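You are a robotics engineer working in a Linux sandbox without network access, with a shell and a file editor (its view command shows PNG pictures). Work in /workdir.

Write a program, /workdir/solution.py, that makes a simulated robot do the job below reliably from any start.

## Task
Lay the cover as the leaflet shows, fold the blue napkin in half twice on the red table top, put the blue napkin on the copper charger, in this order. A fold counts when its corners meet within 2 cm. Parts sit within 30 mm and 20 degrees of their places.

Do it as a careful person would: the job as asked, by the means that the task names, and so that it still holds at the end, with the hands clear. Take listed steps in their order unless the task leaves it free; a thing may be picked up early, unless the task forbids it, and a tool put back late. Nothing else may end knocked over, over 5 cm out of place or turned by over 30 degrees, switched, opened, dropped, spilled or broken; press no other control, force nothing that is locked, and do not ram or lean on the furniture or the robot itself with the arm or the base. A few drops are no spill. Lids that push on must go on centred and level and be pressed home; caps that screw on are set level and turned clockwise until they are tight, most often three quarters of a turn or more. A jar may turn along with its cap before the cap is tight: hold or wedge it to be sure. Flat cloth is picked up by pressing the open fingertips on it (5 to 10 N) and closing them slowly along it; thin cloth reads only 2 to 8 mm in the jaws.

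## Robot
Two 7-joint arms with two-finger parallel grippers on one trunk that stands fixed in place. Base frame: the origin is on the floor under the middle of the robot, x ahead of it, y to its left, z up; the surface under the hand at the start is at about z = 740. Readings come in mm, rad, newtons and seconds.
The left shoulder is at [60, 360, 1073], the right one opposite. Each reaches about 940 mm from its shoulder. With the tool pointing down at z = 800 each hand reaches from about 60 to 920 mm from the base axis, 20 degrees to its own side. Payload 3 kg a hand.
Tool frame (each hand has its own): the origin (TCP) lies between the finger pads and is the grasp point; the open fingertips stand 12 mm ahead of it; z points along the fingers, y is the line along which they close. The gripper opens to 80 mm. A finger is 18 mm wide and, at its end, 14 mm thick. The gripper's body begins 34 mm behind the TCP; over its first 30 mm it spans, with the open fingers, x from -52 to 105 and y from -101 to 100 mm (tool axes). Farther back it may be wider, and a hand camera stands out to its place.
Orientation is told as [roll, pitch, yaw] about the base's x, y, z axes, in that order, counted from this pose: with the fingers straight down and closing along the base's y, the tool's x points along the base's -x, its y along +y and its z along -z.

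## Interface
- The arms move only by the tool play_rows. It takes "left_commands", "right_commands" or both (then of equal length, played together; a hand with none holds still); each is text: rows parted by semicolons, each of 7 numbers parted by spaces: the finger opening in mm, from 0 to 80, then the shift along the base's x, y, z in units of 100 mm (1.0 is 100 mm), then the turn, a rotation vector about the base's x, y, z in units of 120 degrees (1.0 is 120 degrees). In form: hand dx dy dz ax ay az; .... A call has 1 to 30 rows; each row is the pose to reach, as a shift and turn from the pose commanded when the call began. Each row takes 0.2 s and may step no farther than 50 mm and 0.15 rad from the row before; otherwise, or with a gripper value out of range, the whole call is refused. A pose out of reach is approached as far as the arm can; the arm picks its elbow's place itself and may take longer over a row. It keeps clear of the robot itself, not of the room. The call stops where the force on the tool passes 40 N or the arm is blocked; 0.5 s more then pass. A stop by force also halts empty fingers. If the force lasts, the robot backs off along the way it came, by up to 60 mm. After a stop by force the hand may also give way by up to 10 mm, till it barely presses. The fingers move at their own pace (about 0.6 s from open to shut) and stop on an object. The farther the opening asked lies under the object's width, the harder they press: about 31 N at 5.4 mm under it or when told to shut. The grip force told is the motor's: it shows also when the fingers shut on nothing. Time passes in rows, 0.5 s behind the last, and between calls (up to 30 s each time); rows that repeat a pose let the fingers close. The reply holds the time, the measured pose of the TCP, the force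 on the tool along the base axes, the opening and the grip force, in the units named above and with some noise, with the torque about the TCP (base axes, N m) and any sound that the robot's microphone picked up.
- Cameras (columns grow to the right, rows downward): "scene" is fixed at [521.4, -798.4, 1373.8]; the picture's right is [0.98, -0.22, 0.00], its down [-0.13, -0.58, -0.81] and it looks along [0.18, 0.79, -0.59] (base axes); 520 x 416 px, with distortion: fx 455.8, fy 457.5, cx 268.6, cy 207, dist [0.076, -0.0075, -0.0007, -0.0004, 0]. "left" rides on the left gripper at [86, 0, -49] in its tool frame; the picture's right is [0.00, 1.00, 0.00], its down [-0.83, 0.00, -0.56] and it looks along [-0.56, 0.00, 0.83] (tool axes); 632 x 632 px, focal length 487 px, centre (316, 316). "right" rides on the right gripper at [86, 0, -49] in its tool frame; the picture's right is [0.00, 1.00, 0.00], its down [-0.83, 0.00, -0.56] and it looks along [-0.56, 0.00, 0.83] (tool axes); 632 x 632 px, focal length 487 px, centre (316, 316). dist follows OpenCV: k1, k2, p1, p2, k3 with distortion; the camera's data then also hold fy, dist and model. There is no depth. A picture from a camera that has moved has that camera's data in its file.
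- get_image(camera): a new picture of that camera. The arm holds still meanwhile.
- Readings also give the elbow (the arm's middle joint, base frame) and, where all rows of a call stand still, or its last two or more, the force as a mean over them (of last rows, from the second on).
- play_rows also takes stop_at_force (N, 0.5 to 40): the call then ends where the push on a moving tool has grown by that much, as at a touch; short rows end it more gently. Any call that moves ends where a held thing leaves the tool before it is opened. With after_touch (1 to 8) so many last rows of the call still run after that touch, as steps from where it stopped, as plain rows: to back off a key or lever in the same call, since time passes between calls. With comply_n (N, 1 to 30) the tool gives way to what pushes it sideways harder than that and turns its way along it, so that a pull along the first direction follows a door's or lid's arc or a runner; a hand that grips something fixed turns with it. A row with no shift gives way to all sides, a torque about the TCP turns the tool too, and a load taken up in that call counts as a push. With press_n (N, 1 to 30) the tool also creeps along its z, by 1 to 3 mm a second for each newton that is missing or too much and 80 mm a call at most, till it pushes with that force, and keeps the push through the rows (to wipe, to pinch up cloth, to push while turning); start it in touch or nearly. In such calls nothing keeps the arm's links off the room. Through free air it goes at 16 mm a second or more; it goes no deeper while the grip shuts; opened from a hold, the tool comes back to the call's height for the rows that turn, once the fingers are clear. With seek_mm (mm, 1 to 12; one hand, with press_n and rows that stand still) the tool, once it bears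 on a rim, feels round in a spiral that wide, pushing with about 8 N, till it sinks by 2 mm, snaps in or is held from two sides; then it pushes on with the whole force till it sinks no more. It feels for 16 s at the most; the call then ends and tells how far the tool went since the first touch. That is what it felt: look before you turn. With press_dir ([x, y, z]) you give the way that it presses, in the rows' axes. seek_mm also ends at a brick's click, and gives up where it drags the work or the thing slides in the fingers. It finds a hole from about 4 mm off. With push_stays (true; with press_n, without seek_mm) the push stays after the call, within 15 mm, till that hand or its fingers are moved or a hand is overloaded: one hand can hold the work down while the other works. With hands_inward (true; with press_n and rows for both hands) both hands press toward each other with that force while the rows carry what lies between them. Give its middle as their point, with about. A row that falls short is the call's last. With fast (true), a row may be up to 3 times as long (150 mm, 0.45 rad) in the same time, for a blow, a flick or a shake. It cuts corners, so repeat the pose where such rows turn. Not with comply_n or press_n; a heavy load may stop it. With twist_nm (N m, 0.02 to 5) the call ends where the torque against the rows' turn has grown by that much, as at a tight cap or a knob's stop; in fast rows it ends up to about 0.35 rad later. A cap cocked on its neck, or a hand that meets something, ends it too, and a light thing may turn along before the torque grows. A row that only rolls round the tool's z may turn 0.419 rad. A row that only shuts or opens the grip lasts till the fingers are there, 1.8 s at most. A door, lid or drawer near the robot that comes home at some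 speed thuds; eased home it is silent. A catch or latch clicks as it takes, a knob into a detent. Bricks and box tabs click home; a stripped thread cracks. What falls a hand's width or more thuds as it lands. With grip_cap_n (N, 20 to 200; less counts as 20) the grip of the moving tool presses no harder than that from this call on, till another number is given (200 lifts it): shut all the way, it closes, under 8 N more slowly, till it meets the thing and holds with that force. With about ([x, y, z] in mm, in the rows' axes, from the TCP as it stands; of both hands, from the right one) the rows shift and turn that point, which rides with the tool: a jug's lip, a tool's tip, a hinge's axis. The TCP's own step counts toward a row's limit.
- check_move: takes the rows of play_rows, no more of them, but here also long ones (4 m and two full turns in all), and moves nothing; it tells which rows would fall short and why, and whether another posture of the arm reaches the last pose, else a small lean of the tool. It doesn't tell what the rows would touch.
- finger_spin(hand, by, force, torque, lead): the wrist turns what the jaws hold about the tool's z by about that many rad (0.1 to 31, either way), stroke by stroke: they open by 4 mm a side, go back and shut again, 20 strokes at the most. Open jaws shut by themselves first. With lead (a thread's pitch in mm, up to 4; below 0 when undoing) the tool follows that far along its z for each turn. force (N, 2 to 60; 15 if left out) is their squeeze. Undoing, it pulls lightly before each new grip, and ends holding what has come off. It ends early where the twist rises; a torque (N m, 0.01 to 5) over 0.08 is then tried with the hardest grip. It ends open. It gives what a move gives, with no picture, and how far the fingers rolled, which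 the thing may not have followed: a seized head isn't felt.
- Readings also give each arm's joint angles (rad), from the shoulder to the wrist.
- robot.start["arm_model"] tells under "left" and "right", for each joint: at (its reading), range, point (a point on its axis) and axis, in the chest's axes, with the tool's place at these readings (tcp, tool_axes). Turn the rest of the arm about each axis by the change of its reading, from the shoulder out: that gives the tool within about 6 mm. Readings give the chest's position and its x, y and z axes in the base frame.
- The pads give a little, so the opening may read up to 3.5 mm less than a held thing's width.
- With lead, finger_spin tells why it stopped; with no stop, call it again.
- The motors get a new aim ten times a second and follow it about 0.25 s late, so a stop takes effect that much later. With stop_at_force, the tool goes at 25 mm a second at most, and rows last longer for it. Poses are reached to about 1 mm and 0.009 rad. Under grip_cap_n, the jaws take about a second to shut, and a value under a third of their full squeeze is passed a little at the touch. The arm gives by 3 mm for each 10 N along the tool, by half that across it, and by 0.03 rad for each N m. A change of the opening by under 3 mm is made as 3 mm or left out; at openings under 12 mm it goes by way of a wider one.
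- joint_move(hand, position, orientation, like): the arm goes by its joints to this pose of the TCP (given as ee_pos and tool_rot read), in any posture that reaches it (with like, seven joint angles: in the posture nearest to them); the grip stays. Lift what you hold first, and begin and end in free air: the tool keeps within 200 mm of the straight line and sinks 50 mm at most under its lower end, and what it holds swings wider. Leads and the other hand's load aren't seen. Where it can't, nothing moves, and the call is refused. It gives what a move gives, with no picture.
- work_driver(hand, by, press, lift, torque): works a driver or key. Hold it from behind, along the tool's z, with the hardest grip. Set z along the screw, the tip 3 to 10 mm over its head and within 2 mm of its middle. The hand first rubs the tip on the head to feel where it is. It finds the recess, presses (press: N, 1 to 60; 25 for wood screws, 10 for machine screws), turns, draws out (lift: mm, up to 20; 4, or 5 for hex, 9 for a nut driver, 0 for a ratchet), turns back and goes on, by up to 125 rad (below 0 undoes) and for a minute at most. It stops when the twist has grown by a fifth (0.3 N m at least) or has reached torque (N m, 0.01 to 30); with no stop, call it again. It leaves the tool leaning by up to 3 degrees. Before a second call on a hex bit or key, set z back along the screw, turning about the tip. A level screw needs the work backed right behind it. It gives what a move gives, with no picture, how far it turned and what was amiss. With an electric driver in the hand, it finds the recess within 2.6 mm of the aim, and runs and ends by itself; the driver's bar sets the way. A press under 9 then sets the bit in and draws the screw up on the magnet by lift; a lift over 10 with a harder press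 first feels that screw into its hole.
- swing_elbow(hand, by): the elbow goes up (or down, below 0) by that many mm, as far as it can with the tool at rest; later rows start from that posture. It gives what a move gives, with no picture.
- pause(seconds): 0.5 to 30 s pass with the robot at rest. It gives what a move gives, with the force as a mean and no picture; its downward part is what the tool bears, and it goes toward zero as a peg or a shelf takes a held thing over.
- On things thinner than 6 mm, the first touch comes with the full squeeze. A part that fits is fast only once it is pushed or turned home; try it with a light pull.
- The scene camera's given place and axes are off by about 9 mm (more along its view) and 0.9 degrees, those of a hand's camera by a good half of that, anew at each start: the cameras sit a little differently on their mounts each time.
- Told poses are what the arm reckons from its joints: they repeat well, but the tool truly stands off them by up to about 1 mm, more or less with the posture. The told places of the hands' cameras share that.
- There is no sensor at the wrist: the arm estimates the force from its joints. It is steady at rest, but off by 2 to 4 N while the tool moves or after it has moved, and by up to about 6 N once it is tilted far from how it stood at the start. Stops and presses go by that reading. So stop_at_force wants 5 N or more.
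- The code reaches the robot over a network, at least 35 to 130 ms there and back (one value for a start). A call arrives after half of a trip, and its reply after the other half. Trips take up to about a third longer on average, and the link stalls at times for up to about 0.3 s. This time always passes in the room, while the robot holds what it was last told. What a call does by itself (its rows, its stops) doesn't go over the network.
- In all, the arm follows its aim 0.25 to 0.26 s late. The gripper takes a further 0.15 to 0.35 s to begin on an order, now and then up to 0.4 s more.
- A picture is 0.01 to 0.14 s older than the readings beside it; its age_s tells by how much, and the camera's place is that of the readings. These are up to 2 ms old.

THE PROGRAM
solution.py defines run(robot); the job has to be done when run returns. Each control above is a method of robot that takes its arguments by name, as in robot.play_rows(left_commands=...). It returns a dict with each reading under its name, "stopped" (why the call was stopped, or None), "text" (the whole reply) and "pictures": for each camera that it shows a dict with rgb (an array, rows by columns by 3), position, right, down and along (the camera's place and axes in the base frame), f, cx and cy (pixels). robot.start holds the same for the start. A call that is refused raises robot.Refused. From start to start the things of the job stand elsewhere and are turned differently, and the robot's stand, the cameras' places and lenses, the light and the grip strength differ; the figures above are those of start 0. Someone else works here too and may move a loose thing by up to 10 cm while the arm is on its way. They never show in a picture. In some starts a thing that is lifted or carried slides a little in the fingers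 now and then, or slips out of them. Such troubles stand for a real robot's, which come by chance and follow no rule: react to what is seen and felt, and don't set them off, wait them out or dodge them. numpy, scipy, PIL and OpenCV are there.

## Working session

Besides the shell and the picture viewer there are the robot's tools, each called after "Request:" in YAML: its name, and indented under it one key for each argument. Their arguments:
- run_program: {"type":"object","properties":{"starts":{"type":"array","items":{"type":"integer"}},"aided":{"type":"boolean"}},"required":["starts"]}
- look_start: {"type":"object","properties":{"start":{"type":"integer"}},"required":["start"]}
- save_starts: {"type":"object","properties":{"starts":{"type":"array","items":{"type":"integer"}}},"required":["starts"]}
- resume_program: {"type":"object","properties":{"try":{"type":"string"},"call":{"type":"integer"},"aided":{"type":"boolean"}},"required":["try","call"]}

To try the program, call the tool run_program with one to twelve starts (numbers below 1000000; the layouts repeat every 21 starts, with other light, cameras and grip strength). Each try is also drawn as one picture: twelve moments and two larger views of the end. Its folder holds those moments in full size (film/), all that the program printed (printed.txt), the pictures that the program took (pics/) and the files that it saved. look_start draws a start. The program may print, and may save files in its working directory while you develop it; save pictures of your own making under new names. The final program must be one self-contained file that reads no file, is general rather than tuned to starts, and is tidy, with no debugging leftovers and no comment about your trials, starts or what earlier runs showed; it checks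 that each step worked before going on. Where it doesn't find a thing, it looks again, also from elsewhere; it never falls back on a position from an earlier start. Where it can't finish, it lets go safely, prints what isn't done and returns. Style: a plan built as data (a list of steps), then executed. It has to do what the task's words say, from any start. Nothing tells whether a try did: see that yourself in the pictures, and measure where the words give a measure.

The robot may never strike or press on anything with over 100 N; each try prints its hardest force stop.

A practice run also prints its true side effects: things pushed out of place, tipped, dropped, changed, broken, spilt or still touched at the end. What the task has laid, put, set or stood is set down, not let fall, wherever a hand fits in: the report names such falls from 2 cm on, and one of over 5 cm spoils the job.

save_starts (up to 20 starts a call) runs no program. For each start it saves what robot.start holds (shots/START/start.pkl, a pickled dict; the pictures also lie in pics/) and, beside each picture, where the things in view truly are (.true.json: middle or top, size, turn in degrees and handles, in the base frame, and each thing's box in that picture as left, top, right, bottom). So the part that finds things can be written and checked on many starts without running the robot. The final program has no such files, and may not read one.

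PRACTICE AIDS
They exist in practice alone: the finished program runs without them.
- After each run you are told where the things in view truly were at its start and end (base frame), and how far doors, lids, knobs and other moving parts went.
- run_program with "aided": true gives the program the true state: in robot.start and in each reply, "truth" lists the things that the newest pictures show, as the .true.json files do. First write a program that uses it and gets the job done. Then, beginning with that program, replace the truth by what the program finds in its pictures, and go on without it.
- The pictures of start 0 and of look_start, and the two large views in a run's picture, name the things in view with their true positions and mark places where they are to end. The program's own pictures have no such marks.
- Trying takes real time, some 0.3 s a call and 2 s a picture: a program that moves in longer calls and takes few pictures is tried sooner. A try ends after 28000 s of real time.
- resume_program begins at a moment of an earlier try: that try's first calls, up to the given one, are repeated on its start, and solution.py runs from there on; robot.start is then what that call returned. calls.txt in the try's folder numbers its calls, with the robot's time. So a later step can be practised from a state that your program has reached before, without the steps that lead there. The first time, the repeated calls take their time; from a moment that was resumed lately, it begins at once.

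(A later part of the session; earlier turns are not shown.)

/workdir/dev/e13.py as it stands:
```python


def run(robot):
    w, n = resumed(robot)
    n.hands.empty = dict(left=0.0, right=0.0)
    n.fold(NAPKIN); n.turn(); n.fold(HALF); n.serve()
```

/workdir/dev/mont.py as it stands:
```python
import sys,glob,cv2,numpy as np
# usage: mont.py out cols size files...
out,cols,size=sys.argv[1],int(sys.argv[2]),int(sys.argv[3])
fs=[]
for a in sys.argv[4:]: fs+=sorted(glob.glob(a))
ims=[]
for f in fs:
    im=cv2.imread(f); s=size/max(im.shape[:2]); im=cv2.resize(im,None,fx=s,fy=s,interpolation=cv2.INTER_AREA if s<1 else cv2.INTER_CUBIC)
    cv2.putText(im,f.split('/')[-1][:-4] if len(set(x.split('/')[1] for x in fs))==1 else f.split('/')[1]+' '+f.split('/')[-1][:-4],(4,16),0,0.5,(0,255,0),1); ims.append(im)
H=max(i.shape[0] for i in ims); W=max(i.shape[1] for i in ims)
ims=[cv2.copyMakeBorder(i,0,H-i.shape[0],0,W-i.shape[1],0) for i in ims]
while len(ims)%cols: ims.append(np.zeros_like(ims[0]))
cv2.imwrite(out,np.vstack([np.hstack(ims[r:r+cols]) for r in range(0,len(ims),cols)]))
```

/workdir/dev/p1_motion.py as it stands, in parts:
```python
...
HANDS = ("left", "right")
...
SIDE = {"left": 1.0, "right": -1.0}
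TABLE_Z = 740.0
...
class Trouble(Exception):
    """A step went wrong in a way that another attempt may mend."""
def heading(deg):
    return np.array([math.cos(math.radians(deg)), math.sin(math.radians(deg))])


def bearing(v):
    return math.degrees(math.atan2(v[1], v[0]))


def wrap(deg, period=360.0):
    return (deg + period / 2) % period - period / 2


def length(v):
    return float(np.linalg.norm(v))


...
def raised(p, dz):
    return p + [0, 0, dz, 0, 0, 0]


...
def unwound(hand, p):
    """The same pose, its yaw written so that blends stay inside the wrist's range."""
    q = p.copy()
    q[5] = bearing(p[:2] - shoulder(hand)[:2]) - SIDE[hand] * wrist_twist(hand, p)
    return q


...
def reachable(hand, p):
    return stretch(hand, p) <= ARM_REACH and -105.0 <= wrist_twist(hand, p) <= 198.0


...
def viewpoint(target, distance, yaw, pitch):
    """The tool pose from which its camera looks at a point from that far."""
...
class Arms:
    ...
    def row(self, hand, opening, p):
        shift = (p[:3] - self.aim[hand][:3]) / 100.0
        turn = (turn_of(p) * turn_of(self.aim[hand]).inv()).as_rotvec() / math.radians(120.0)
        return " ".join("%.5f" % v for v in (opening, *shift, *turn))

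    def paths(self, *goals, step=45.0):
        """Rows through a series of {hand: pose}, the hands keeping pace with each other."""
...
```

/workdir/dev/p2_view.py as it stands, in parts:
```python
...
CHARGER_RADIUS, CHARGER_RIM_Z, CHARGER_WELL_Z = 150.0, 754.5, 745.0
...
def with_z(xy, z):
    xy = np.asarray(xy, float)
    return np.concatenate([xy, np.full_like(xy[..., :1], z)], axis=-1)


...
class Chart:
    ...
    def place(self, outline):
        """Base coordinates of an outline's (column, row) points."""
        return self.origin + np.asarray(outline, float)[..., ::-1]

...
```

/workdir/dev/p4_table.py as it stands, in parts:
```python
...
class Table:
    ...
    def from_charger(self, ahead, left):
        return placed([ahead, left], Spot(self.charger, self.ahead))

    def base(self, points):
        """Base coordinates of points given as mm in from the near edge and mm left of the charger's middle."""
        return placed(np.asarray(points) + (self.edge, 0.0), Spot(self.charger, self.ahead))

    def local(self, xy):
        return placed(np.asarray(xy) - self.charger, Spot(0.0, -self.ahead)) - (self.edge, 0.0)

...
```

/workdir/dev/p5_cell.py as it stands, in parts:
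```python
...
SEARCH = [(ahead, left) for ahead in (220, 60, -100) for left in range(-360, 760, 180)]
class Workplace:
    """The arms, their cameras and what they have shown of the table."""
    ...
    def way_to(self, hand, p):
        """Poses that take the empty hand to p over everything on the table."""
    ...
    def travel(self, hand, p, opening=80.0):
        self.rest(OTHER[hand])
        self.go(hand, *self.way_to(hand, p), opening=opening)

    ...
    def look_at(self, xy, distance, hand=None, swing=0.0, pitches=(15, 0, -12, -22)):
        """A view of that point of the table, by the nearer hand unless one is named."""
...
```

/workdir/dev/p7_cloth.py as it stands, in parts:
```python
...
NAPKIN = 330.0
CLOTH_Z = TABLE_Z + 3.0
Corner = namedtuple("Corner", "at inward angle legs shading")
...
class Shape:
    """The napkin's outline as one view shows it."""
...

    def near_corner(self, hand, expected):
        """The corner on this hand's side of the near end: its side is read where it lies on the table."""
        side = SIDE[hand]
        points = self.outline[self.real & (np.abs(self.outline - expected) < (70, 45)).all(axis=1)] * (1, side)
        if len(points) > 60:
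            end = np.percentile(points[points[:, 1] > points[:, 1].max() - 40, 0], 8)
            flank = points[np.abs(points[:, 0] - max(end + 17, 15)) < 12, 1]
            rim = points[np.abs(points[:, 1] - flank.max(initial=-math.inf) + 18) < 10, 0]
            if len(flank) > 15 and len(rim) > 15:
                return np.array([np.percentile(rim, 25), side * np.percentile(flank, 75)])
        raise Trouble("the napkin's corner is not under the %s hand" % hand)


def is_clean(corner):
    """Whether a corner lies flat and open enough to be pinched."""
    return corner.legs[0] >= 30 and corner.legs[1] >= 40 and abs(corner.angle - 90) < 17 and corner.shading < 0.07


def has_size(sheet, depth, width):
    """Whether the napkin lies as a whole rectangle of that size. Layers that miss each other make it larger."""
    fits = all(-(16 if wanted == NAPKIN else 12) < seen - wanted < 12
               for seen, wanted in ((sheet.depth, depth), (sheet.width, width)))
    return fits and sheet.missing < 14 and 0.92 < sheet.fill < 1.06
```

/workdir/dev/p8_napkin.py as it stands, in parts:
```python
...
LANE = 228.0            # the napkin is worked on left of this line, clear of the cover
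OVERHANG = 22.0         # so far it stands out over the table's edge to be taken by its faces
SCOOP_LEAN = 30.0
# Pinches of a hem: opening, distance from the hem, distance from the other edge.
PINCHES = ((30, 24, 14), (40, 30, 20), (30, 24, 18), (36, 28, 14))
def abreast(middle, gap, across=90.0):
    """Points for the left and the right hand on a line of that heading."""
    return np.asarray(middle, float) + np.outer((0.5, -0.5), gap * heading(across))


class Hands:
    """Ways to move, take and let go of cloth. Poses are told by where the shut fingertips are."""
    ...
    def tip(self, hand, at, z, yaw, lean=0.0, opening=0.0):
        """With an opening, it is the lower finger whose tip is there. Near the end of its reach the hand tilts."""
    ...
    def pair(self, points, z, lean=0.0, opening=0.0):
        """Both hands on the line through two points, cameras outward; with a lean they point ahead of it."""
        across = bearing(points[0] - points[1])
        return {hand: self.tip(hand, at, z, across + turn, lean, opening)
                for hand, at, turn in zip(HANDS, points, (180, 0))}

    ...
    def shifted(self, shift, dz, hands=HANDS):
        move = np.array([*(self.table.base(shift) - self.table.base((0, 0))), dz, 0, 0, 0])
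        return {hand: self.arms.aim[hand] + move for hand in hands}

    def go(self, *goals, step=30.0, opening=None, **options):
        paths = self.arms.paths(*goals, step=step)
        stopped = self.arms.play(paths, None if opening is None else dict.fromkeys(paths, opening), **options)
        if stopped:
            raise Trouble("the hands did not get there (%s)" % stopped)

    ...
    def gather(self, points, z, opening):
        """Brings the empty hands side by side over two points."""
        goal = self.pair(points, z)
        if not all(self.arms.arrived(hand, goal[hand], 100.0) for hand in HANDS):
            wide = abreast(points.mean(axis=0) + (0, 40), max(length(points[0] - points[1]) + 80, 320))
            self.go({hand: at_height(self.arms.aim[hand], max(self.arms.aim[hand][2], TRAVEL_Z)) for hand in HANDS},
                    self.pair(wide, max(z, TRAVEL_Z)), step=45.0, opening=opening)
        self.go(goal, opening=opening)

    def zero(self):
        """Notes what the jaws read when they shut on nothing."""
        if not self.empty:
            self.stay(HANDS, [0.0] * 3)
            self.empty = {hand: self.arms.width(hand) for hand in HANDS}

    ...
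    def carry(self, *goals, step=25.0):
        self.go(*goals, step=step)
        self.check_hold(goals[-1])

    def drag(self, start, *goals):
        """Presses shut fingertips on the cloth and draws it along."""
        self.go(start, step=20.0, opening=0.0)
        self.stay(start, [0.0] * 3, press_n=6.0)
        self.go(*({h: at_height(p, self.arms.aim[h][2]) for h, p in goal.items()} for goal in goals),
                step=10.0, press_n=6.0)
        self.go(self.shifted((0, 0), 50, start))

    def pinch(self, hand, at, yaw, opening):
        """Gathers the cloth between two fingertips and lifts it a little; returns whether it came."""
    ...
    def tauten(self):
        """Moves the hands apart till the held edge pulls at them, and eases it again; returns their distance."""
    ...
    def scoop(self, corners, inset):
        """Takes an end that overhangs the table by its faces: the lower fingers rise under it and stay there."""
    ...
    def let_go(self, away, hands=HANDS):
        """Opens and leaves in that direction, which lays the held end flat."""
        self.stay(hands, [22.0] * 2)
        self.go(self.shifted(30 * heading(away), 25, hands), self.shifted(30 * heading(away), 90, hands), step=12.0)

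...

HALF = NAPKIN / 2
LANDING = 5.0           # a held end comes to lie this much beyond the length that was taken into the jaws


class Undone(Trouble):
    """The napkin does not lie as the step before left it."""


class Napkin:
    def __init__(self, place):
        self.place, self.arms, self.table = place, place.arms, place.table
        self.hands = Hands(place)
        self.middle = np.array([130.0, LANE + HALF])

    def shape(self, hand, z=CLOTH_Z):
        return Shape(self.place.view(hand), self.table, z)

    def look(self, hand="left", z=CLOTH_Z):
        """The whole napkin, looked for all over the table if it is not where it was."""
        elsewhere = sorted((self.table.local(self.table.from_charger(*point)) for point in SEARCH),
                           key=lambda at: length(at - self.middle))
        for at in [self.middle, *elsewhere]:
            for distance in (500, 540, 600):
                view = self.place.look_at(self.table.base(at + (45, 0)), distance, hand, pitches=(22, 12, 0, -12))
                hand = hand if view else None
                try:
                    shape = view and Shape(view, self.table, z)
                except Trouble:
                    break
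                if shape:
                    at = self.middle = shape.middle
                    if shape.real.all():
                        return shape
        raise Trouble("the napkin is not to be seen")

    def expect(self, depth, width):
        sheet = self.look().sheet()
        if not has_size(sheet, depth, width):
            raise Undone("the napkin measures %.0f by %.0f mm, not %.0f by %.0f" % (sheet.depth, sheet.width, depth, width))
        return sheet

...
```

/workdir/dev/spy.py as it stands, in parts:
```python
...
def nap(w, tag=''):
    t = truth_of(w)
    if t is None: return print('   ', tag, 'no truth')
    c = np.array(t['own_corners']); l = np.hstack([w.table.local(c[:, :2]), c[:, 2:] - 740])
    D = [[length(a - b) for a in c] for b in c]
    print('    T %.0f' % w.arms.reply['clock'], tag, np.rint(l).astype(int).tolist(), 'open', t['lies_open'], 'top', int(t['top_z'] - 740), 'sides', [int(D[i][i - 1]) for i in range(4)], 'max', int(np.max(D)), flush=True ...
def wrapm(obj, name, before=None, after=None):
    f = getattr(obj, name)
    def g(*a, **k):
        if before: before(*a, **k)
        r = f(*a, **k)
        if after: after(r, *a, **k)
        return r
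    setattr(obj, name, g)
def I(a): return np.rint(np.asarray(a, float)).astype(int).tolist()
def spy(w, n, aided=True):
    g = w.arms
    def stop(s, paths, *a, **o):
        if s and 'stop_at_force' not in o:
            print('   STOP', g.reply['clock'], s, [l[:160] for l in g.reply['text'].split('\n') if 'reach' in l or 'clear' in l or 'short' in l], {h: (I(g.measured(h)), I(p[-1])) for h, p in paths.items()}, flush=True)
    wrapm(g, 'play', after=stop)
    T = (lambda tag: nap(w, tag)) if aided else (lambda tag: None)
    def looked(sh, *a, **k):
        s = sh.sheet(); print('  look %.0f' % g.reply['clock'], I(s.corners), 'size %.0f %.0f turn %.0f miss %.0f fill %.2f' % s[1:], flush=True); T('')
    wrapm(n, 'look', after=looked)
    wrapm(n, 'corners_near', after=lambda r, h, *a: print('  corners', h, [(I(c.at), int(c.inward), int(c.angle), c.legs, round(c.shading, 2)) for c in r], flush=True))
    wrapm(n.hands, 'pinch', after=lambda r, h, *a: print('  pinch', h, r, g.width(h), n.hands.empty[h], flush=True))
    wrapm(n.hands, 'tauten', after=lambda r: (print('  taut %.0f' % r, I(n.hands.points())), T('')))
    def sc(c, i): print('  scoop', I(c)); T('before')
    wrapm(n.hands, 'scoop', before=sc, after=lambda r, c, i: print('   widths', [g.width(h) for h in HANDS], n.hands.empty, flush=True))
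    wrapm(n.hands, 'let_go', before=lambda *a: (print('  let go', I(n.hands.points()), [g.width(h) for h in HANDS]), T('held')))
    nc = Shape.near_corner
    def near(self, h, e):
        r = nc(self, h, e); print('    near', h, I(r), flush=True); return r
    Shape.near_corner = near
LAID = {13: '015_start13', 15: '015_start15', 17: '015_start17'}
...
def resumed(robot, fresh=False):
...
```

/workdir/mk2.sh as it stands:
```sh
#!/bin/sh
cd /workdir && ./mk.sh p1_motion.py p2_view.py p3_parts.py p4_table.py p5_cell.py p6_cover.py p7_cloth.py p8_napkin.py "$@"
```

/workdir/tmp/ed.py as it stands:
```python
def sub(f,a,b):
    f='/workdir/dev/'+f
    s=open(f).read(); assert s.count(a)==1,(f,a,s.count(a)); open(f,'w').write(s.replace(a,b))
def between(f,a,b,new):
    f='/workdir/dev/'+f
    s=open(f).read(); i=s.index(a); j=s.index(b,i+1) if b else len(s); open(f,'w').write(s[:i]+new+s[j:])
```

View /workdir/tmp/a.png

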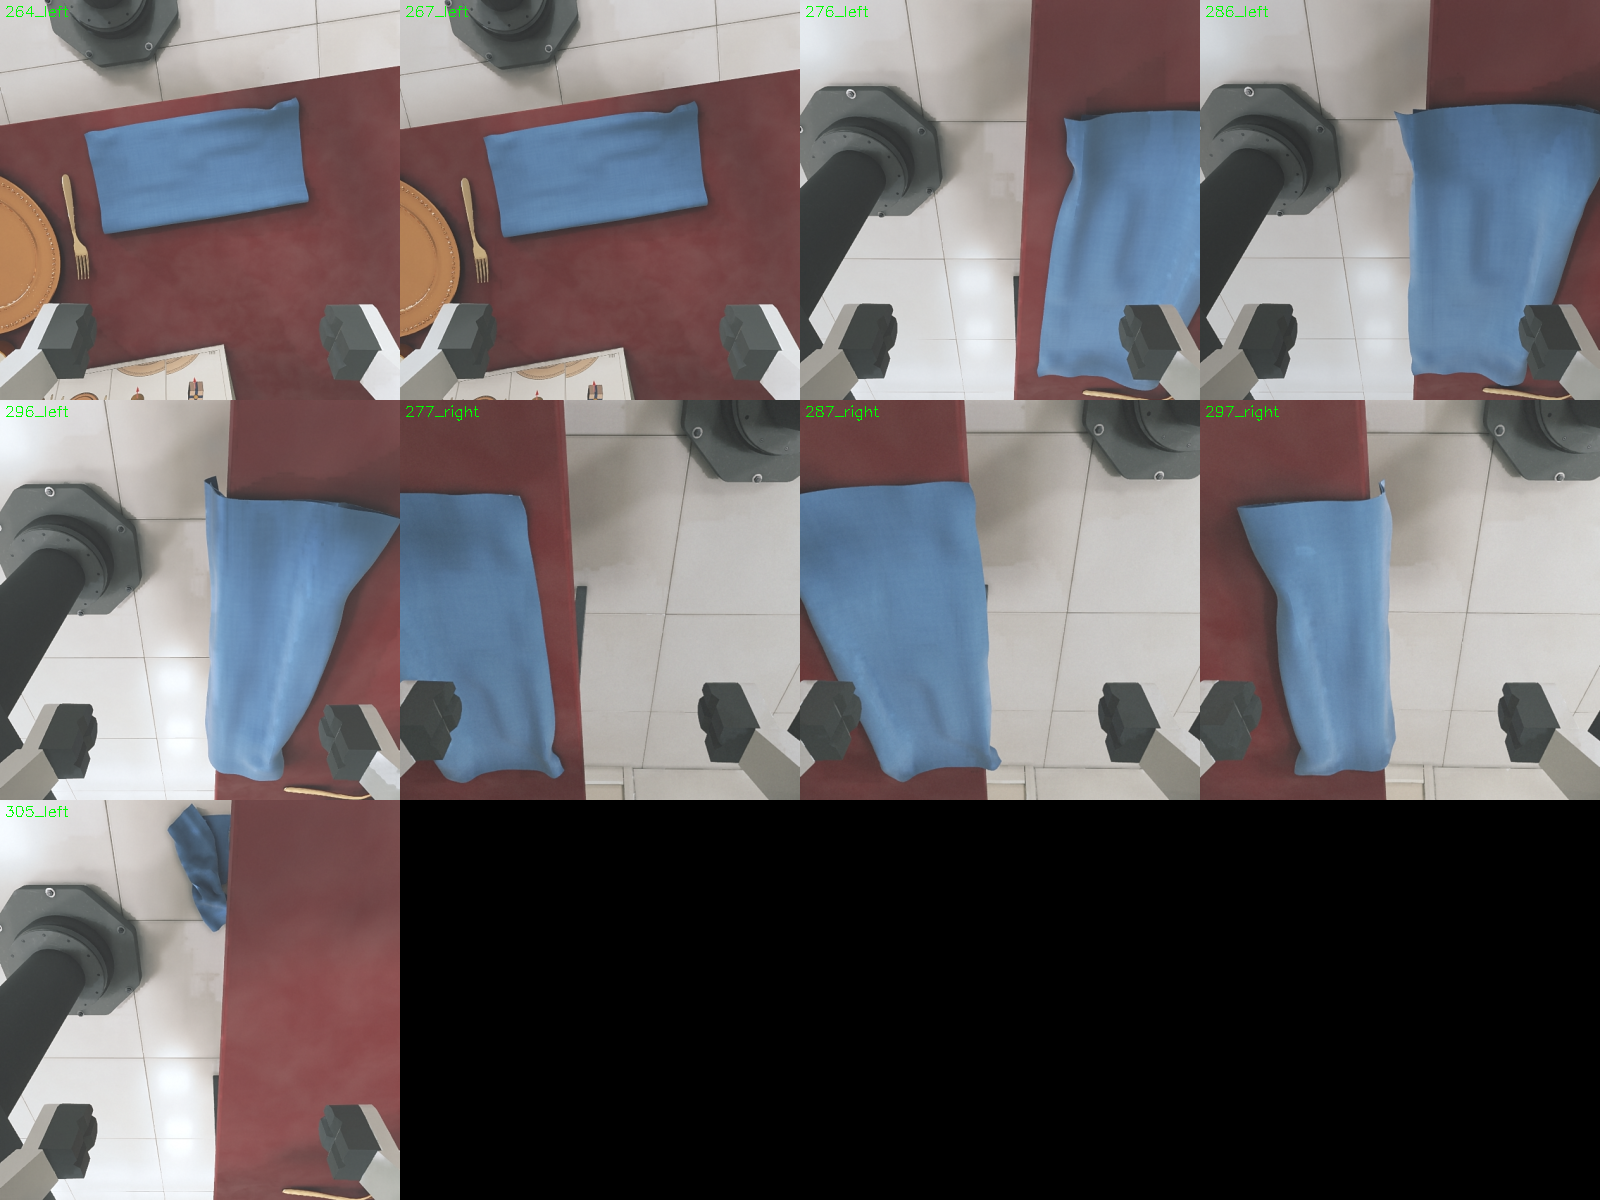

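```bash
cd /workdir && cat > dev/e14.py <<'E'


def run(robot):
    w = Workplace(robot); g = w.arms; t = w.table; t.edge = -200.0
    H = Hands(w)
    def ok(*goals):
        P = g.paths(*goals, step=60)
        out = ''
        P = {h: [P[h][i] for i in np.unique(np.linspace(0, len(P[h]) - 1, 28).astype(int))] for h in P}
        r = robot.check_move(**{h + '_commands': '; '.join(g.row(h, 0, p) for p in P[h]) for h in P})['text']
        return ('M' if 'other arm' in r else 'S' if 'stretched' in r else 'x' if 'short by' in r else '.'), r
    for shift in (0, 100, -100):
        t.charger = np.array([650., -170 + shift])
        H.go(H.pair(abreast((100, 330), 300), 1070), step=45)
        for u in (143,):
          for lean in (0, -12, -24):
            res = []
            for v in (215, 280, 350, 420):
                for z in (1060, 990, 900):
                    s, r = ok(H.pair(abreast((u, 300), 300, 45), 1070, lean / 2), H.pair(abreast((u, 260), 300, 0), 1060, lean), H.pair(abreast((u, v), 300, 0), z, lean))
                    res.append('%d/%d:%s' % (v, z, s))
            print(shift, lean, ' '.join(res), flush=True)
    print(r)
E
./mk2.sh e14.py
```

```text
1620 ../solution.py
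```

Request:
run_program:
  starts: [13]
  aided: true

```text
start 13: the program ran to its end; ended at 10 s after 111 calls; force stops 0; side effects: none; picture: runs/051_start13/film.png
truly, at the start (base frame, mm): dessert fork middle [850.0, 287.0, 746.0], turned -96.0 degrees; dessert spoon middle [761.0, 247.0, 747.0], turned -101.0 degrees; blue shot glass middle [680.0, 106.0, 774.0], turned -60.0 degrees; pink favour box middle [670.0, -462.0, 761.0], turned -80.0 degrees; gold tea light middle [842.0, -21.0, 755.0], turned -86.0 degrees; blue napkin middle [588.0, 220.0, 758.0], its own corners [[619.0, 304.0, 742.0], [673.0, 174.0, 741.0], [638.0, 104.0, 741.0], [505.0, 228.0, 741.0]], 29% lying open; red table top top [810.0, 0.0, 740.0], turned -90.0 degrees; cover charger top [650.0, -170.0, 745.0], turned -90.0 degrees; copper charger middle [650.0, -170.0, 747.0], turned -90.0 degrees
truly, at the end (base frame, mm): dessert fork middle [850.0, 287.0, 746.0], turned -96.0 degrees; dessert spoon middle [761.0, 247.0, 747.0], turned -101.0 degrees; blue shot glass middle [680.0, 106.0, 774.0], turned -60.0 degrees; pink favour box middle [670.0, -462.0, 761.0], turned -80.0 degrees; gold tea light middle [842.0, -21.0, 755.0], turned -86.0 degrees; blue napkin middle [588.0, 220.0, 758.0], its own corners [[619.0, 304.0, 742.0], [673.0, 174.0, 741.0], [638.0, 104.0, 741.0], [505.0, 228.0, 741.0]], 29% lying open; red table top top [810.0, 0.0, 740.0], turned -90.0 degrees; copper charger middle [650.0, -170.0, 747.0], turned -90.0 degrees
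0 0 215/1060:. 215/990:. 215/900:. 280/1060:. 280/990:. 280/900:. 350/1060:. 350/990:. 350/900:. 420/1060:. 420/990:. 420/900:.
0 -12 215/1060:S 215/990:. 215/900:. 280/1060:. 280/990:. 280/900:. 350/1060:. 350/990:. 350/900:. 420/1060:. 420/990:. 420/900:.
0 -24 215/1060:S 215/990:S 215/900:S 280/1060:S 280/990:S 280/900:S 350/1060:M 350/990:S 350/900:S 420/1060:M 420/990:S 420/900:M
100 0 215/1060:. 215/990:. 215/900:. 280/1060:. 280/990:. 280/900:. 350/1060:. 350/990:. 350/900:. 420/1060:. 420/990:. 420/900:.
100 -12 215/1060:. 215/990:. 215/900:. 280/1060:. 280/990:. 280/900:. 350/1060:. 350/990:. 350/900:. 420/1060:. 420/990:. 420/900:.
100 -24 215/1060:. 215/990:. 215/900:. 280/1060:. 280/990:. 280/900:. 350/1060:. 350/990:. 350/900:. 420/1060:. 420/990:. 420/900:.
-100 0 215/1060:S 215/990:S 215/900:S 280/1060:S 280/990:S 280/900:S 350/1060:M 350/990:S 350/900:S 420/1060:M 420/990:S 420/900:S
-100 -12 215/1060:S 215/990:S 215/900:S 280/1060:S 280/990:S 280/900:S 350/1060:S 350/990:S 350/900:S 420/1060:M 420/990:M 420/900:S
-100 -24 215/1060:S 215/990:S 215/900:S 280/1060:S 280/990:S 280/900:S 350/1060:S 350/990:S 350/900:S 420/1060:M 420/990:S 420/900:S
left hand would fall short: row 12, 13, 14, 15, 16, 17, 18, 19, 20, 21, 22 (row 12: the arm is stretched; short by 15.0 mm and 0.087 rad; another posture of the arm reaches the last pose)
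```

```bash
cd /workdir && python3 - <<'E'
exec(open('tmp/ed.py').read())
between('p7_cloth.py','    def near_corner(self','def is_clean','''    def end_corner(self, expected, ahead, outward):
        """A corner near that point, of an end from which the napkin runs in one direction, with its side
        facing the other. The side is read where it lies on the table."""
        axes = np.array([heading(ahead), heading(outward)])
        points = (self.outline[self.real] - expected) @ axes.T
        points = points[(np.abs(points) < (80, 45)).all(axis=1)]
        if len(points) > 60:
            end = np.percentile(points[points[:, 1] > points[:, 1].max() - 40, 0], 8)
            station = max(end + 17, 15 - expected[0]) if axes[0, 0] > 0.7 else end + 17
            flank = points[np.abs(points[:, 0] - station) < 12, 1]
            rim = points[np.abs(points[:, 1] - flank.max(initial=-math.inf) + 20) < 10, 0]
            if len(flank) > 15 and len(rim) > 15:
                return expected + np.array([np.percentile(rim, 25), np.percentile(flank, 75)]) @ axes
        raise Trouble("the napkin's corner is not where it should be")


''')
f='p8_napkin.py'
between(f,'HALF = NAPKIN / 2',None,'''HALF = NAPKIN / 2
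PINCHED = 39.0          # the length of cloth that a pinch of the hem takes up
LANDING = 5.0           # a scooped end comes to lie this much beyond the length that went into the jaws


class Undone(Trouble):
    """The napkin does not lie as the step before left it."""


class Napkin:
    def __init__(self, place):
        self.place, self.arms, self.table = place, place.arms, place.table
        self.hands = Hands(place)
        self.middle = np.array([130.0, LANE + HALF])

    def shape(self, hand, z=CLOTH_Z):
        return Shape(self.place.view(hand), self.table, z)

    def look(self, hand="left", z=CLOTH_Z):
        """The whole napkin, looked for all over the table if it is not where it was."""
        elsewhere = sorted((self.table.local(self.table.from_charger(*point)) for point in SEARCH),
                           key=lambda at: length(at - self.middle))
        for at in [self.middle, *elsewhere]:
            for distance in (500, 540, 600):
                view = self.place.look_at(self.table.base(at + (45, 0)), distance, hand, pitches=(22, 12, 0, -12))
                hand = hand if view else None
                try:
                    shape = view and Shape(view, self.table, z)
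                except Trouble:
                    break
                if shape:
                    at = self.middle = shape.middle
                    if shape.real.all():
                        return shape
        raise Trouble("the napkin is not to be seen")

    def expect(self, depth, width):
        sheet = self.look().sheet()
        if not has_size(sheet, depth, width):
            raise Undone("the napkin measures %.0f by %.0f mm, not %.0f by %.0f" % (sheet.depth, sheet.width, depth, width))
        return sheet

    def corners_near(self, hand, at, yaw):
        """A close view's corners, the one nearest that point first."""
        target = with_z(self.table.base(at), CLOTH_Z)
        views = (unwound(hand, viewpoint(target, 230, yaw + self.table.ahead, pitch)) for pitch in (10, 0, -12, -22))
        p = next((p for p in views if reachable(hand, p)), None)
        if p is None:
            return []
        self.place.go(hand, *self.place.way_to(hand, p), opening=80.0)
        return sorted(self.shape(hand).corners(), key=lambda corner: length(corner.at - at))

    def take_corner(self, hand, corner):
        """Pinches up the hem that runs from a corner toward the other hand's corner."""
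        for opening, from_hem, from_side in PINCHES:
            seen = self.corners_near(hand, corner.at, corner.inward + 30 * SIDE[hand])
            if not seen or length(seen[0].at - corner.at) > 40:
                break
            corner = seen[0]
            hem, side = corner.inward + 45 * SIDE[hand], corner.inward - 45 * SIDE[hand]
            if self.hands.pinch(hand, corner.at + from_hem * heading(side) + from_side * heading(hem), hem, opening):
                return
        raise Trouble("the %s hand did not get the napkin's corner" % hand)

    def draw_out(self, corner, other):
        """Pulls a corner that peeps from the heap into the open, away from the other one."""
        outward = bearing(0.7 * heading(bearing(corner.at - other.at)) - heading(corner.inward))
        start, end = corner.at + 13 * heading(corner.inward), corner.at + 95 * heading(outward)
        p = self.hands.tip("left", start, TABLE_Z + 4, corner.inward)
        self.place.travel("left", raised(p, 45), 0.0)
        self.hands.drag({"left": p}, {"left": self.hands.tip("left", end, TABLE_Z, outward + 180)})
        return Corner(end + 12 * heading(outward), outward + 180, *corner[2:])

    def take_corners(self):
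        self.hands.zero()
        shape = self.look()
        corners = self.corners_near("left", shape.middle + (60, -50), 200)
        clean = [c for c in corners if is_clean(c)]
        if not clean:
            raise Trouble("no corner of the napkin lies open")
        second = clean[0]
        first = min((c for c in corners if c is not second and 10 < wrap(c.inward - second.inward) < 135),
                    key=lambda c: length(c.at - second.at))
        if not is_clean(first):
            first = self.draw_out(first, second)
        self.take_corner("left", first)
        self.hands.carry({"left": self.hands.tip("left", second.at + (65, 215), TABLE_Z + 48, 250)})
        self.take_corner("right", second)

    def take_near_end(self, sheet):
        """Brings the near end out over the table's edge and takes it; returns how far it reaches into the jaws."""
        corners, hands = sheet.corners[:2], self.hands
        inward = np.outer((-1, 1), heading(90 + sheet.turn))
        for _ in range(4):
            hands.gather(corners + INSET * inward + (5, 0), TABLE_Z + 130, 80.0)
            corners = np.array([self.shape(hand).end_corner(at, 0, 90 * SIDE[hand]) for hand, at in zip(HANDS, corners)])
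            if (corners[:, 0] < -10).all():
                hands.scoop(corners, INSET)
                return hands.points()[:, 0] - corners[:, 0]
        raise Trouble("the napkin's end does not lie along the table's edge")

    def push_out(self, sheet):
        hands = self.hands
        behind = sheet.corners[2:].mean(axis=0) + (22, 0)
        p = hands.tip("left", behind, TABLE_Z + 1.5, 0)
        self.place.travel("left", raised(p, 50), 80.0)
        hands.go({"left": p}, step=15.0)
        hands.go({"left": hands.tip("left", (sheet.depth + 6 - OVERHANG, behind[1]), TABLE_Z + 1.5, 0)}, step=5.0)
        hands.go(hands.shifted((12, 0), 0, ["left"]), hands.shifted((12, 0), 90, ["left"]))

    def fold_over(self, end, ahead, across, width, gap, held):
        """The napkin hangs from the hands. Its lower half is laid on the table, from that point on in that
        direction, and the upper half is laid back on it."""
        hands, forward = self.hands, heading(ahead)
        top, way = TABLE_Z + NAPKIN - held.mean(), np.sign(wrap(across - ahead))

        def stance(distance, z, lean):
            return hands.pair(abreast(end + distance * forward, gap, across), z, way * lean)

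        hands.carry(stance(-45, top - 5, 5), stance(30, top - 25, 12), stance(125, top - 56, 15), stance(105, top - 73, 0),
                    step=15.0)
        free = np.array([self.shape(hand).end_corner(at, ahead, across + turn)
                         for hand, at, turn in zip(HANDS, abreast(end, width, across), (0, 180))])
        if abs(length(free[0] - free[1]) - width) > 20:
            raise Trouble("the napkin does not hang open")
        goal = free + np.outer(held, forward)
        end, across = free.mean(axis=0), bearing(goal[0] - goal[1])
        hands.carry(stance(172, top - 143, 15), stance(177, top - 184, 15), stance(held.mean(), TABLE_Z + 19, 28), step=12.0)
        hands.let_go(ahead + 180)
        self.middle = end + HALF / 2 * forward

    def first_fold(self):
        """Folds crosswise, so that a short end comes to overhang the table's edge."""
        hands, lane = self.hands, max(LANE + 22, self.table.local((0, 85))[1])
        depth, high = HALF - OVERHANG, TABLE_Z + NAPKIN - 10
        self.take_corners()
        hands.carry(hands.shifted((0, 0), 70), hands.pair(abreast((depth, lane + 110), 270), high))
        gap = hands.tauten()
        hands.carry(*(hands.pair(abreast((depth, lane + left), gap, across), high)
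                      for left, across in ((80, 60), (30, 30), (-45, 0))))
        self.fold_over(np.array([depth, lane]), 90, 0, NAPKIN, gap, np.full(2, PINCHED))
        self.expect(NAPKIN - OVERHANG / 4, HALF)

    def second_fold(self):
        hands = self.hands
        held = self.take_near_end(self.expect(NAPKIN - OVERHANG / 4, HALF)) + LANDING
        line = hands.points() * (0, 1)
        hands.carry(*(hands.pair(line + (depth, 0), z, lean) for depth, z, lean in ((-5, 800, 25), (-15, 900, 15), (-35, 1075, 10))))
        gap = hands.tauten()
        self.fold_over(np.array([30, line[:, 1].mean()]), 0, 90, HALF, gap, held)
        self.expect(HALF, HALF)

    def serve(self):
        hands = self.hands
        self.push_out(self.expect(HALF, HALF))
        self.take_near_end(self.look().sheet())
        line = hands.points()
        hands.carry(hands.pair(line, 790, 30), hands.pair(line + (35, 0), 870, 25), hands.pair(line + (65, 0), 935, 20), step=15.0)
        middle = self.table.local(self.table.charger)
        line = abreast(middle, length(line[0] - line[1]))
        hands.carry(hands.pair(line + (-30, 100), 935, 30), hands.pair(line + (88, 0), 935, 36))
        hands.carry(*(hands.pair(line + (ahead, 0), CHARGER_WELL_Z + up, lean) for ahead, up, lean in
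                      ((88, 148, 35), (48, 130, 33), (-7, 80, 31), (-42, 35, 29), (-54, 17, 27))), step=12.0)
        hands.let_go(180)
        self.middle = middle
        sheet = self.look("right", CHARGER_WELL_Z + 6).sheet()
        if not has_size(sheet, HALF, HALF) or length(sheet.corners.mean(axis=0) - middle) > 25:
            raise Undone("the napkin does not lie folded in the middle of the charger")
''')
sub(f,'SCOOP_LEAN = 30.0','INSET = 17.0            # the hands hold it this far from its sides\nSCOOP_LEAN = 30.0')
sub('spy.py','''    nc = Shape.near_corner
    def near(self, h, e):
        r = nc(self, h, e); print('    near', h, I(r), flush=True); return r
    Shape.near_corner = near''','''    nc = Shape.end_corner
    def near(self, e, *a):
        r = nc(self, e, *a); print('    end', I(r), 'expected', I(e), flush=True); return r
    Shape.end_corner = near''')
open('dev/e13.py','w').write('''

def run(robot):
    w, n = resumed(robot)
    n.first_fold(); n.second_fold(); n.serve()
''')
E
./mk2.sh spy.py e13.py
```

```text
1641 ../solution.py
```

Request:
resume_program:
  try: "runs/015_start13"
  call: 143
  aided: true

```text
start 13: the program crashed; ended at 362 s after 60 calls; force stops 0; side effects: none; picture: runs/052_start13/film.png
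truly, at the start (base frame, mm): dessert fork middle [850.0, 287.0, 746.0], turned -96.0 degrees; dessert spoon middle [761.0, 247.0, 747.0], turned -101.0 degrees; blue shot glass middle [680.0, 106.0, 774.0], turned -60.0 degrees; pink favour box middle [670.0, -462.0, 761.0], turned -80.0 degrees; gold tea light middle [842.0, -21.0, 755.0], turned -86.0 degrees; blue napkin middle [588.0, 220.0, 758.0], its own corners [[619.0, 304.0, 742.0], [673.0, 174.0, 741.0], [638.0, 104.0, 741.0], [505.0, 228.0, 741.0]], 29% lying open; red table top top [810.0, 0.0, 740.0], turned -90.0 degrees; cover charger top [650.0, -170.0, 745.0], turned -90.0 degrees; copper charger middle [650.0, -170.0, 747.0], turned -90.0 degrees
truly, at the end (base frame, mm): dessert fork middle [630.0, 12.0, 746.0], turned -2.0 degrees; dessert spoon middle [625.0, -359.0, 747.0], turned 0.0 degrees; blue shot glass middle [796.0, -312.0, 774.0], turned -151.0 degrees; pink favour box middle [809.0, -44.0, 761.0], turned -91.0 degrees; gold tea light middle [843.0, -173.0, 755.0], turned -86.0 degrees; blue napkin middle [597.0, 188.0, 744.0], its own corners [[762.0, 98.0, 741.0], [760.0, 145.0, 742.0], [429.0, 147.0, 736.0], [438.0, 116.0, 737.0]], 49% lying open; red table top top [810.0, 0.0, 740.0], turned -90.0 degrees; cover charger top [650.0, -170.0, 745.0], turned -90.0 degrees
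  look 249 [[56, 464], [0, 348], [176, 256], [242, 443]] size 188 163 turn -26 miss 27 fill 1.00
    T 249  [[169, 474, 2], [223, 344, 1], [188, 274, 1], [55, 398, 1]] open 0.29 top 56 sides [137, 140, 78, 181] max 200
  corners left [([217, 341], 165, 95, [40, 40], 0.08), ([186, 275], 141, 80, [30, 75], 0.01), ([217, 403], -168, 70, [22, 30], 0.06), ([227, 420], 125, 71, [16, 22], 0.09)]
  corners left [([323, 373], -163, 94, [30, 75], 0.02), ([249, 444], 166, 102, [22, 22], 0.12), ([180, 238], 120, 84, [55, 75], 0.02)]
  pinch left True 2.3 0.0
  corners right [([181, 241], 118, 85, [75, 75], 0.01)]
  pinch right False 0.0 0.0
  corners right [([187, 239], 111, 79, [30, 75], 0.01)]
  pinch right True 1.8 0.0
  taut 294 [[143, 512], [143, 218]]
    T 332  [[130, 527, 27], [145, 530, 307], [151, 197, 309], [158, 223, 33]] open 0.06 top 333 sides [305, 280, 333, 277] max 434
    end [306, 275] expected [308, 255]
    end [-13, 285] expected [-22, 255]
  let go [[293, 314], [-1, 324]] [2.3, 2.1]
    T 346 held [[312, 268, 1], [310, 317, 6], [-22, 323, 4], [-12, 286, -2]] open 0.49 top 31 sides [324, 49, 332, 38] max 338
  look 362 [[-20, 443], [-27, 285], [319, 271], [317, 432]] size 342 160 turn -2 miss 17 fill 0.97
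    T 362  [[312, 268, 1], [310, 315, 2], [-21, 317, -4], [-12, 286, -3]] open 0.49 top 29 sides [324, 47, 331, 32] max 336
Traceback (most recent call last):
  File "solution.py", line 1641, in run
    n.first_fold(); n.second_fold(); n.serve()
    ~~~~~~~~~~~~^^
  File "solution.py", line 1555, in first_fold
    self.expect(NAPKIN - OVERHANG / 4, HALF)
    ~~~~~~~~~~~^^^^^^^^^^^^^^^^^^^^^^^^^^^^^
  File "solution.py", line 1453, in expect
    raise Undone("the napkin measures %.0f by %.0f mm, not %.0f by %.0f" % (sheet.depth, sheet.width, depth, width))
<run_path>.Undone: the napkin measures 342 by 160 mm, not 324 by 165
```

```bash
cd /workdir && head -c 2500 runs/052_start13/printed.txt | cut -c1-220
```

```text
  look 249 [[56, 464], [0, 348], [176, 256], [242, 443]] size 188 163 turn -26 miss 27 fill 1.00
    T 249  [[169, 474, 2], [223, 344, 1], [188, 274, 1], [55, 398, 1]] open 0.29 top 56 sides [137, 140, 78, 181] max 200
  corners left [([217, 341], 165, 95, [40, 40], 0.08), ([186, 275], 141, 80, [30, 75], 0.01), ([217, 403], -168, 70, [22, 30], 0.06), ([227, 420], 125, 71, [16, 22], 0.09)]
  corners left [([323, 373], -163, 94, [30, 75], 0.02), ([249, 444], 166, 102, [22, 22], 0.12), ([180, 238], 120, 84, [55, 75], 0.02)]
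  pinch left True 2.3 0.0
  corners right [([181, 241], 118, 85, [75, 75], 0.01)]
  pinch right False 0.0 0.0
  corners right [([187, 239], 111, 79, [30, 75], 0.01)]
  pinch right True 1.8 0.0
  taut 294 [[143, 512], [143, 218]]
    T 332  [[130, 527, 27], [145, 530, 307], [151, 197, 309], [158, 223, 33]] open 0.06 top 333 sides [305, 280, 333, 277] max 434
    end [306, 275] expected [308, 255]
    end [-13, 285] expected [-22, 255]
  let go [[293, 314], [-1, 324]] [2.3, 2.1]
    T 346 held [[312, 268, 1], [310, 317, 6], [-22, 323, 4], [-12, 286, -2]] open 0.49 top 31 sides [324, 49, 332, 38] max 338
  look 362 [[-20, 443], [-27, 285], [319, 271], [317, 432]] size 342 160 turn -2 miss 17 fill 0.97
    T 362  [[312, 268, 1], [310, 315, 2], [-21, 317, -4], [-12, 286, -3]] open 0.49 top 29 sides [324, 47, 331, 32] max 336
Traceback (most recent call last):
  File "solution.py", line 1641, in run
    n.first_fold(); n.second_fold(); n.serve()
    ~~~~~~~~~~~~^^
  File "solution.py", line 1555, in first_fold
    self.expect(NAPKIN - OVERHANG / 4, HALF)
    ~~~~~~~~~~~^^^^^^^^^^^^^^^^^^^^^^^^^^^^^
  File "solution.py", line 1453, in expect
    raise Undone("the napkin measures %.0f by %.0f mm, not %.0f by %.0f" % (sheet.depth, sheet.width, depth, width))
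<run_path>.Undone: the napkin measures 342 by 160 mm, not 324 by 165
```

```bash
cd /workdir && python3 - <<'E'
exec(open('tmp/ed.py').read())
f='p8_napkin.py'
sub(f,'def fold_over(self, end, ahead, across, width, gap, held):','def fold_over(self, end, ahead, across, width, gap, held, release):')
sub(f,'stance(held.mean(), TABLE_Z + 19, 28), step=12.0)','stance(held.mean(), *release), step=12.0)')
sub(f,'np.full(2, PINCHED))','np.full(2, PINCHED), (TABLE_Z + 39, -25))')
sub(f,'HALF, gap, held)','HALF, gap, held, (TABLE_Z + 19, 28))')
open('dev/e13.py','w').write('''

def run(robot):
    w, n = resumed(robot); H = n.hands
    H.empty = dict(left=0.0, right=0.0); w.arms.opening = dict(left=0.0, right=0.0)
    gap = 294; lane = 255; depth, high = HALF - OVERHANG, TABLE_Z + NAPKIN - 10
    H.carry(*(H.pair(abreast((depth, lane + left), gap, across), high) for left, across in ((80, 60), (30, 30), (-45, 0))))
    n.fold_over(np.array([depth, lane]), 90, 0, NAPKIN, gap, np.full(2, PINCHED), (TABLE_Z + 39, -25))
    n.look()
    n.second_fold(); n.serve()
''')
E
./mk2.sh spy.py e13.py; awk '$2>329 && $2<340' runs/052_start13/calls.txt | tr '\n' ';'
```

```text
1646 ../solution.py
187 329.3 s play_rows;188 330.4 s play_rows;189 331.6 s play_rows;190 331.7 s get_image;191 335.2 s play_rows;192 339.9 s play_rows;193 339.9 s get_image;
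```

Request:
resume_program:
  try: "runs/052_start13"
  call: 190
  aided: true

```text
start 13: the program crashed; ended at 365 s after 16 calls; force stops 0; side effects: none; picture: runs/053_start13/film.png
truly, at the start (base frame, mm): dessert fork middle [850.0, 287.0, 746.0], turned -96.0 degrees; dessert spoon middle [761.0, 247.0, 747.0], turned -101.0 degrees; blue shot glass middle [680.0, 106.0, 774.0], turned -60.0 degrees; pink favour box middle [670.0, -462.0, 761.0], turned -80.0 degrees; gold tea light middle [842.0, -21.0, 755.0], turned -86.0 degrees; blue napkin middle [588.0, 220.0, 758.0], its own corners [[619.0, 304.0, 742.0], [673.0, 174.0, 741.0], [638.0, 104.0, 741.0], [505.0, 228.0, 741.0]], 29% lying open; red table top top [810.0, 0.0, 740.0], turned -90.0 degrees; cover charger top [650.0, -170.0, 745.0], turned -90.0 degrees; copper charger middle [650.0, -170.0, 747.0], turned -90.0 degrees
truly, at the end (base frame, mm): dessert fork middle [630.0, 12.0, 746.0], turned -2.0 degrees; dessert spoon middle [625.0, -359.0, 747.0], turned 0.0 degrees; blue shot glass middle [796.0, -312.0, 774.0], turned -151.0 degrees; pink favour box middle [809.0, -44.0, 761.0], turned -91.0 degrees; gold tea light middle [843.0, -173.0, 755.0], turned -86.0 degrees; blue napkin middle [595.0, 179.0, 745.0], its own corners [[762.0, 100.0, 741.0], [760.0, 124.0, 742.0], [427.0, 123.0, 740.0], [439.0, 112.0, 736.0]], 46% lying open; red table top top [810.0, 0.0, 740.0], turned -90.0 degrees; cover charger top [650.0, -170.0, 745.0], turned -90.0 degrees
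    end [307, 275] expected [308, 255]
    end [-15, 281] expected [-22, 255]
  let go [[293, 314], [-1, 320]] [2.3, 2.1]
    T 348 held [[312, 270, 1], [310, 304, 30], [-24, 308, 34], [-11, 282, -2]] open 0.46 top 51 sides [323, 44, 334, 46] max 339
  look 364 [[-22, 427], [-27, 281], [320, 272], [317, 425]] size 343 150 turn -0 miss 12 fill 0.98
    T 364  [[312, 270, 1], [310, 294, 2], [-23, 293, 0], [-11, 282, -4]] open 0.46 top 29 sides [323, 24, 333, 16] max 335
  look 365 [[-21, 427], [-27, 280], [321, 272], [317, 425]] size 343 150 turn -0 miss 13 fill 0.98
    T 365  [[312, 270, 1], [310, 294, 2], [-23, 293, 0], [-11, 282, -4]] open 0.46 top 29 sides [323, 24, 333, 16] max 335
Traceback (most recent call last):
  File "solution.py", line 1646, in run
    n.second_fold(); n.serve()
    ~~~~~~~~~~~~~^^
  File "solution.py", line 1559, in second_fold
    held = self.take_near_end(self.expect(NAPKIN - OVERHANG / 4, HALF)) + LANDING
                              ~~~~~~~~~~~^^^^^^^^^^^^^^^^^^^^^^^^^^^^^
  File "solution.py", line 1453, in expect
    raise Undone("the napkin measures %.0f by %.0f mm, not %.0f by %.0f" % (sheet.depth, sheet.width, depth, width))
<run_path>.Undone: the napkin measures 343 by 150 mm, not 324 by 165
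```

```bash
cd /workdir && python3 dev/mont.py tmp/a.png 3 520 'runs/053_start13/pics/*_left.png' 'runs/053_start13/pics/*_right.png' 'runs/053_start13/pics/23[0-9]_scene.png'
```

```text
(no output)
```

View /workdir/tmp/a.png

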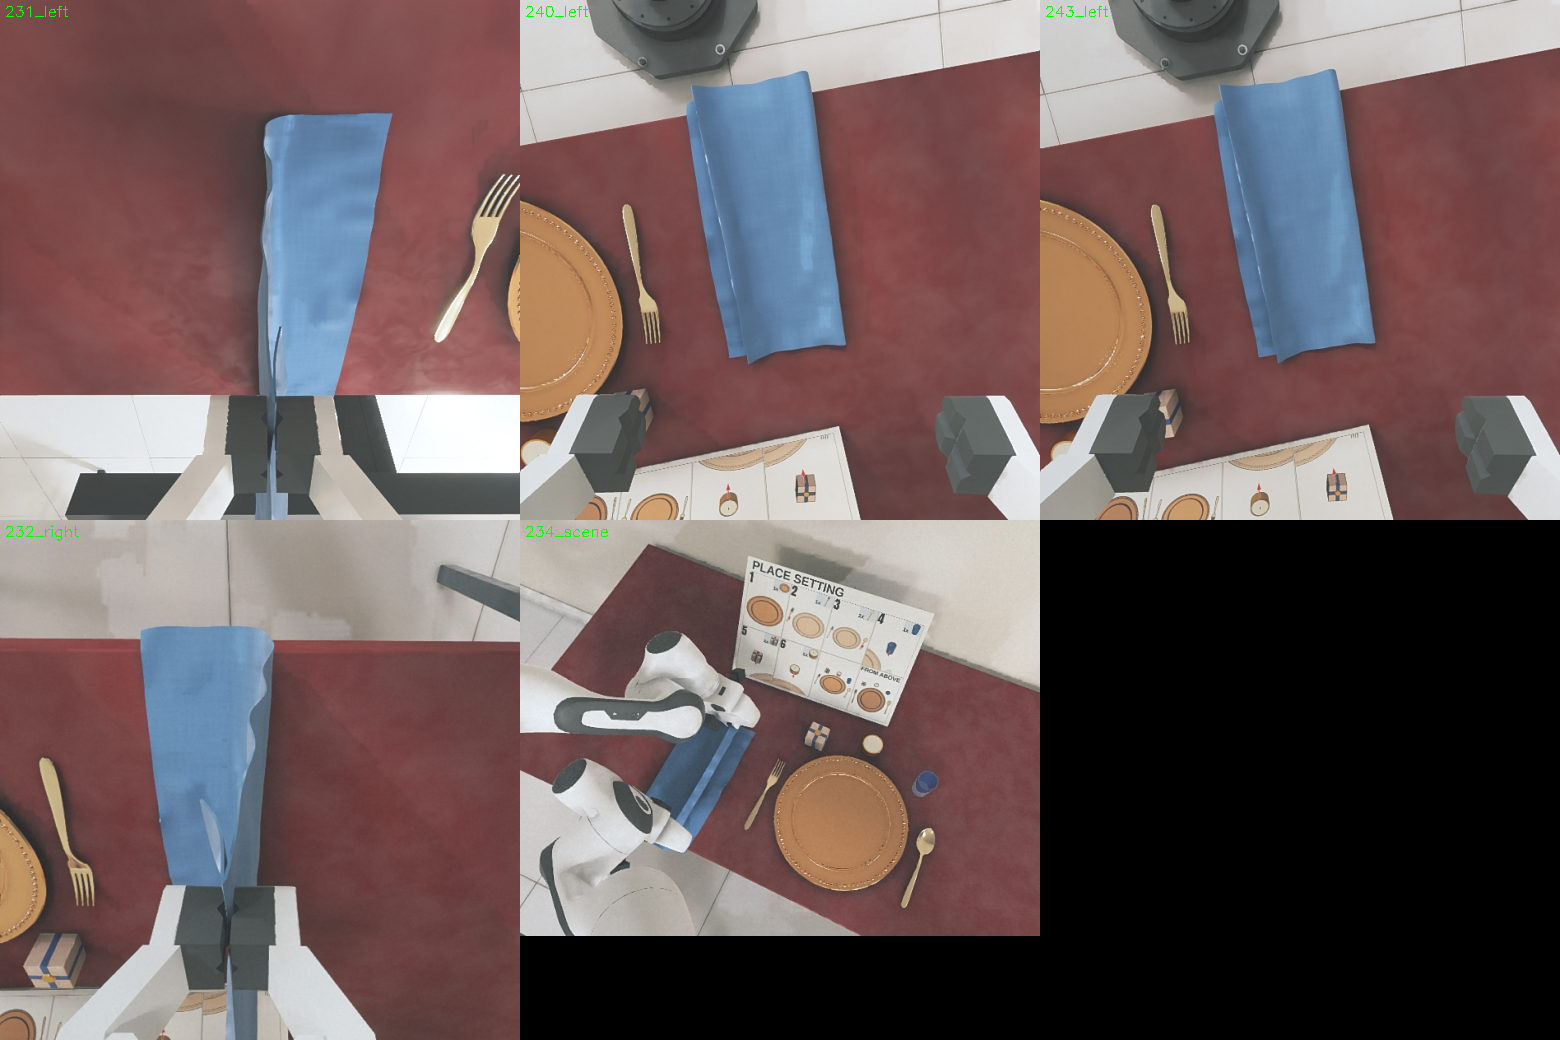

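```bash
cd /workdir && python3 - <<'E'
exec(open('tmp/ed.py').read())
f='p8_napkin.py'
sub(f,'''            wide = abreast(points.mean(axis=0) + (0, 40), max(length(points[0] - points[1]) + 80, 320))
''','''            wide = abreast(points.mean(axis=0) + (0, 40), max(length(points[0] - points[1]) + 80, 320),
                           bearing(points[0] - points[1]))
''')
sub(f,'''        self.middle = end + HALF / 2 * forward
''','''        self.middle = end + HALF / 2 * forward
        return free

    def match_layers(self, lower):
        """Draws the upper layer, which was laid too far, back till its corners lie on the lower ones."""
        hands, inward = self.hands, np.array([(-25, 0), (36, 0)])
        for _ in range(4):
            hands.gather(lower + inward / 2 + (0, 10), TABLE_Z + 140, 80.0)
            upper = np.array([self.shape(hand).end_corner(at - (0, 10), 90, outward)
                              for hand, at, outward in zip(HANDS, lower, (0, 180))])
            shifts = np.array([(lower[0, 0] - upper[0, 0], left) for left in (lower - upper)[:, 1]])
            last = shifts[:, 1].max() < 18
            start = lower + inward + (0, 30)
            hands.drag(hands.pair(start, TABLE_Z + 8), hands.pair(start + shifts - (0, 0 if last else 11), TABLE_Z))
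            if last:
                return
''')
open('dev/e13.py','w').write('''

def run(robot):
    w, n = resumed(robot); H = n.hands
    H.empty = dict(left=0.0, right=0.0); w.arms.opening = dict(left=0.0, right=0.0)
    gap = 294; lane = 265; depth, high = HALF - OVERHANG, TABLE_Z + NAPKIN - 10
    H.carry(*(H.pair(abreast((depth, lane + left), gap, across), high) for left, across in ((80, 60), (30, 30), (-45, 0))))
    lower = n.fold_over(np.array([depth, lane]), 90, 0, NAPKIN, gap, np.full(2, PINCHED), (-8, TABLE_Z + 39, -25))
    nap(w)
    wrapm(H, 'drag', after=lambda *a: nap(w, 'dragged'))
    n.match_layers(lower)
    n.look()
''')
sub(f,'stance(held.mean(), *release), step=12.0)','stance(*release), step=12.0)')
sub(f,'np.full(2, PINCHED), (TABLE_Z + 39, -25))','np.full(2, PINCHED), (-8, TABLE_Z + 39, -25))')
sub(f,'held, (TABLE_Z + 19, 28))','held, (held.mean(), TABLE_Z + 19, 28))')
E
./mk2.sh spy.py e13.py
```

```text
1664 ../solution.py
```

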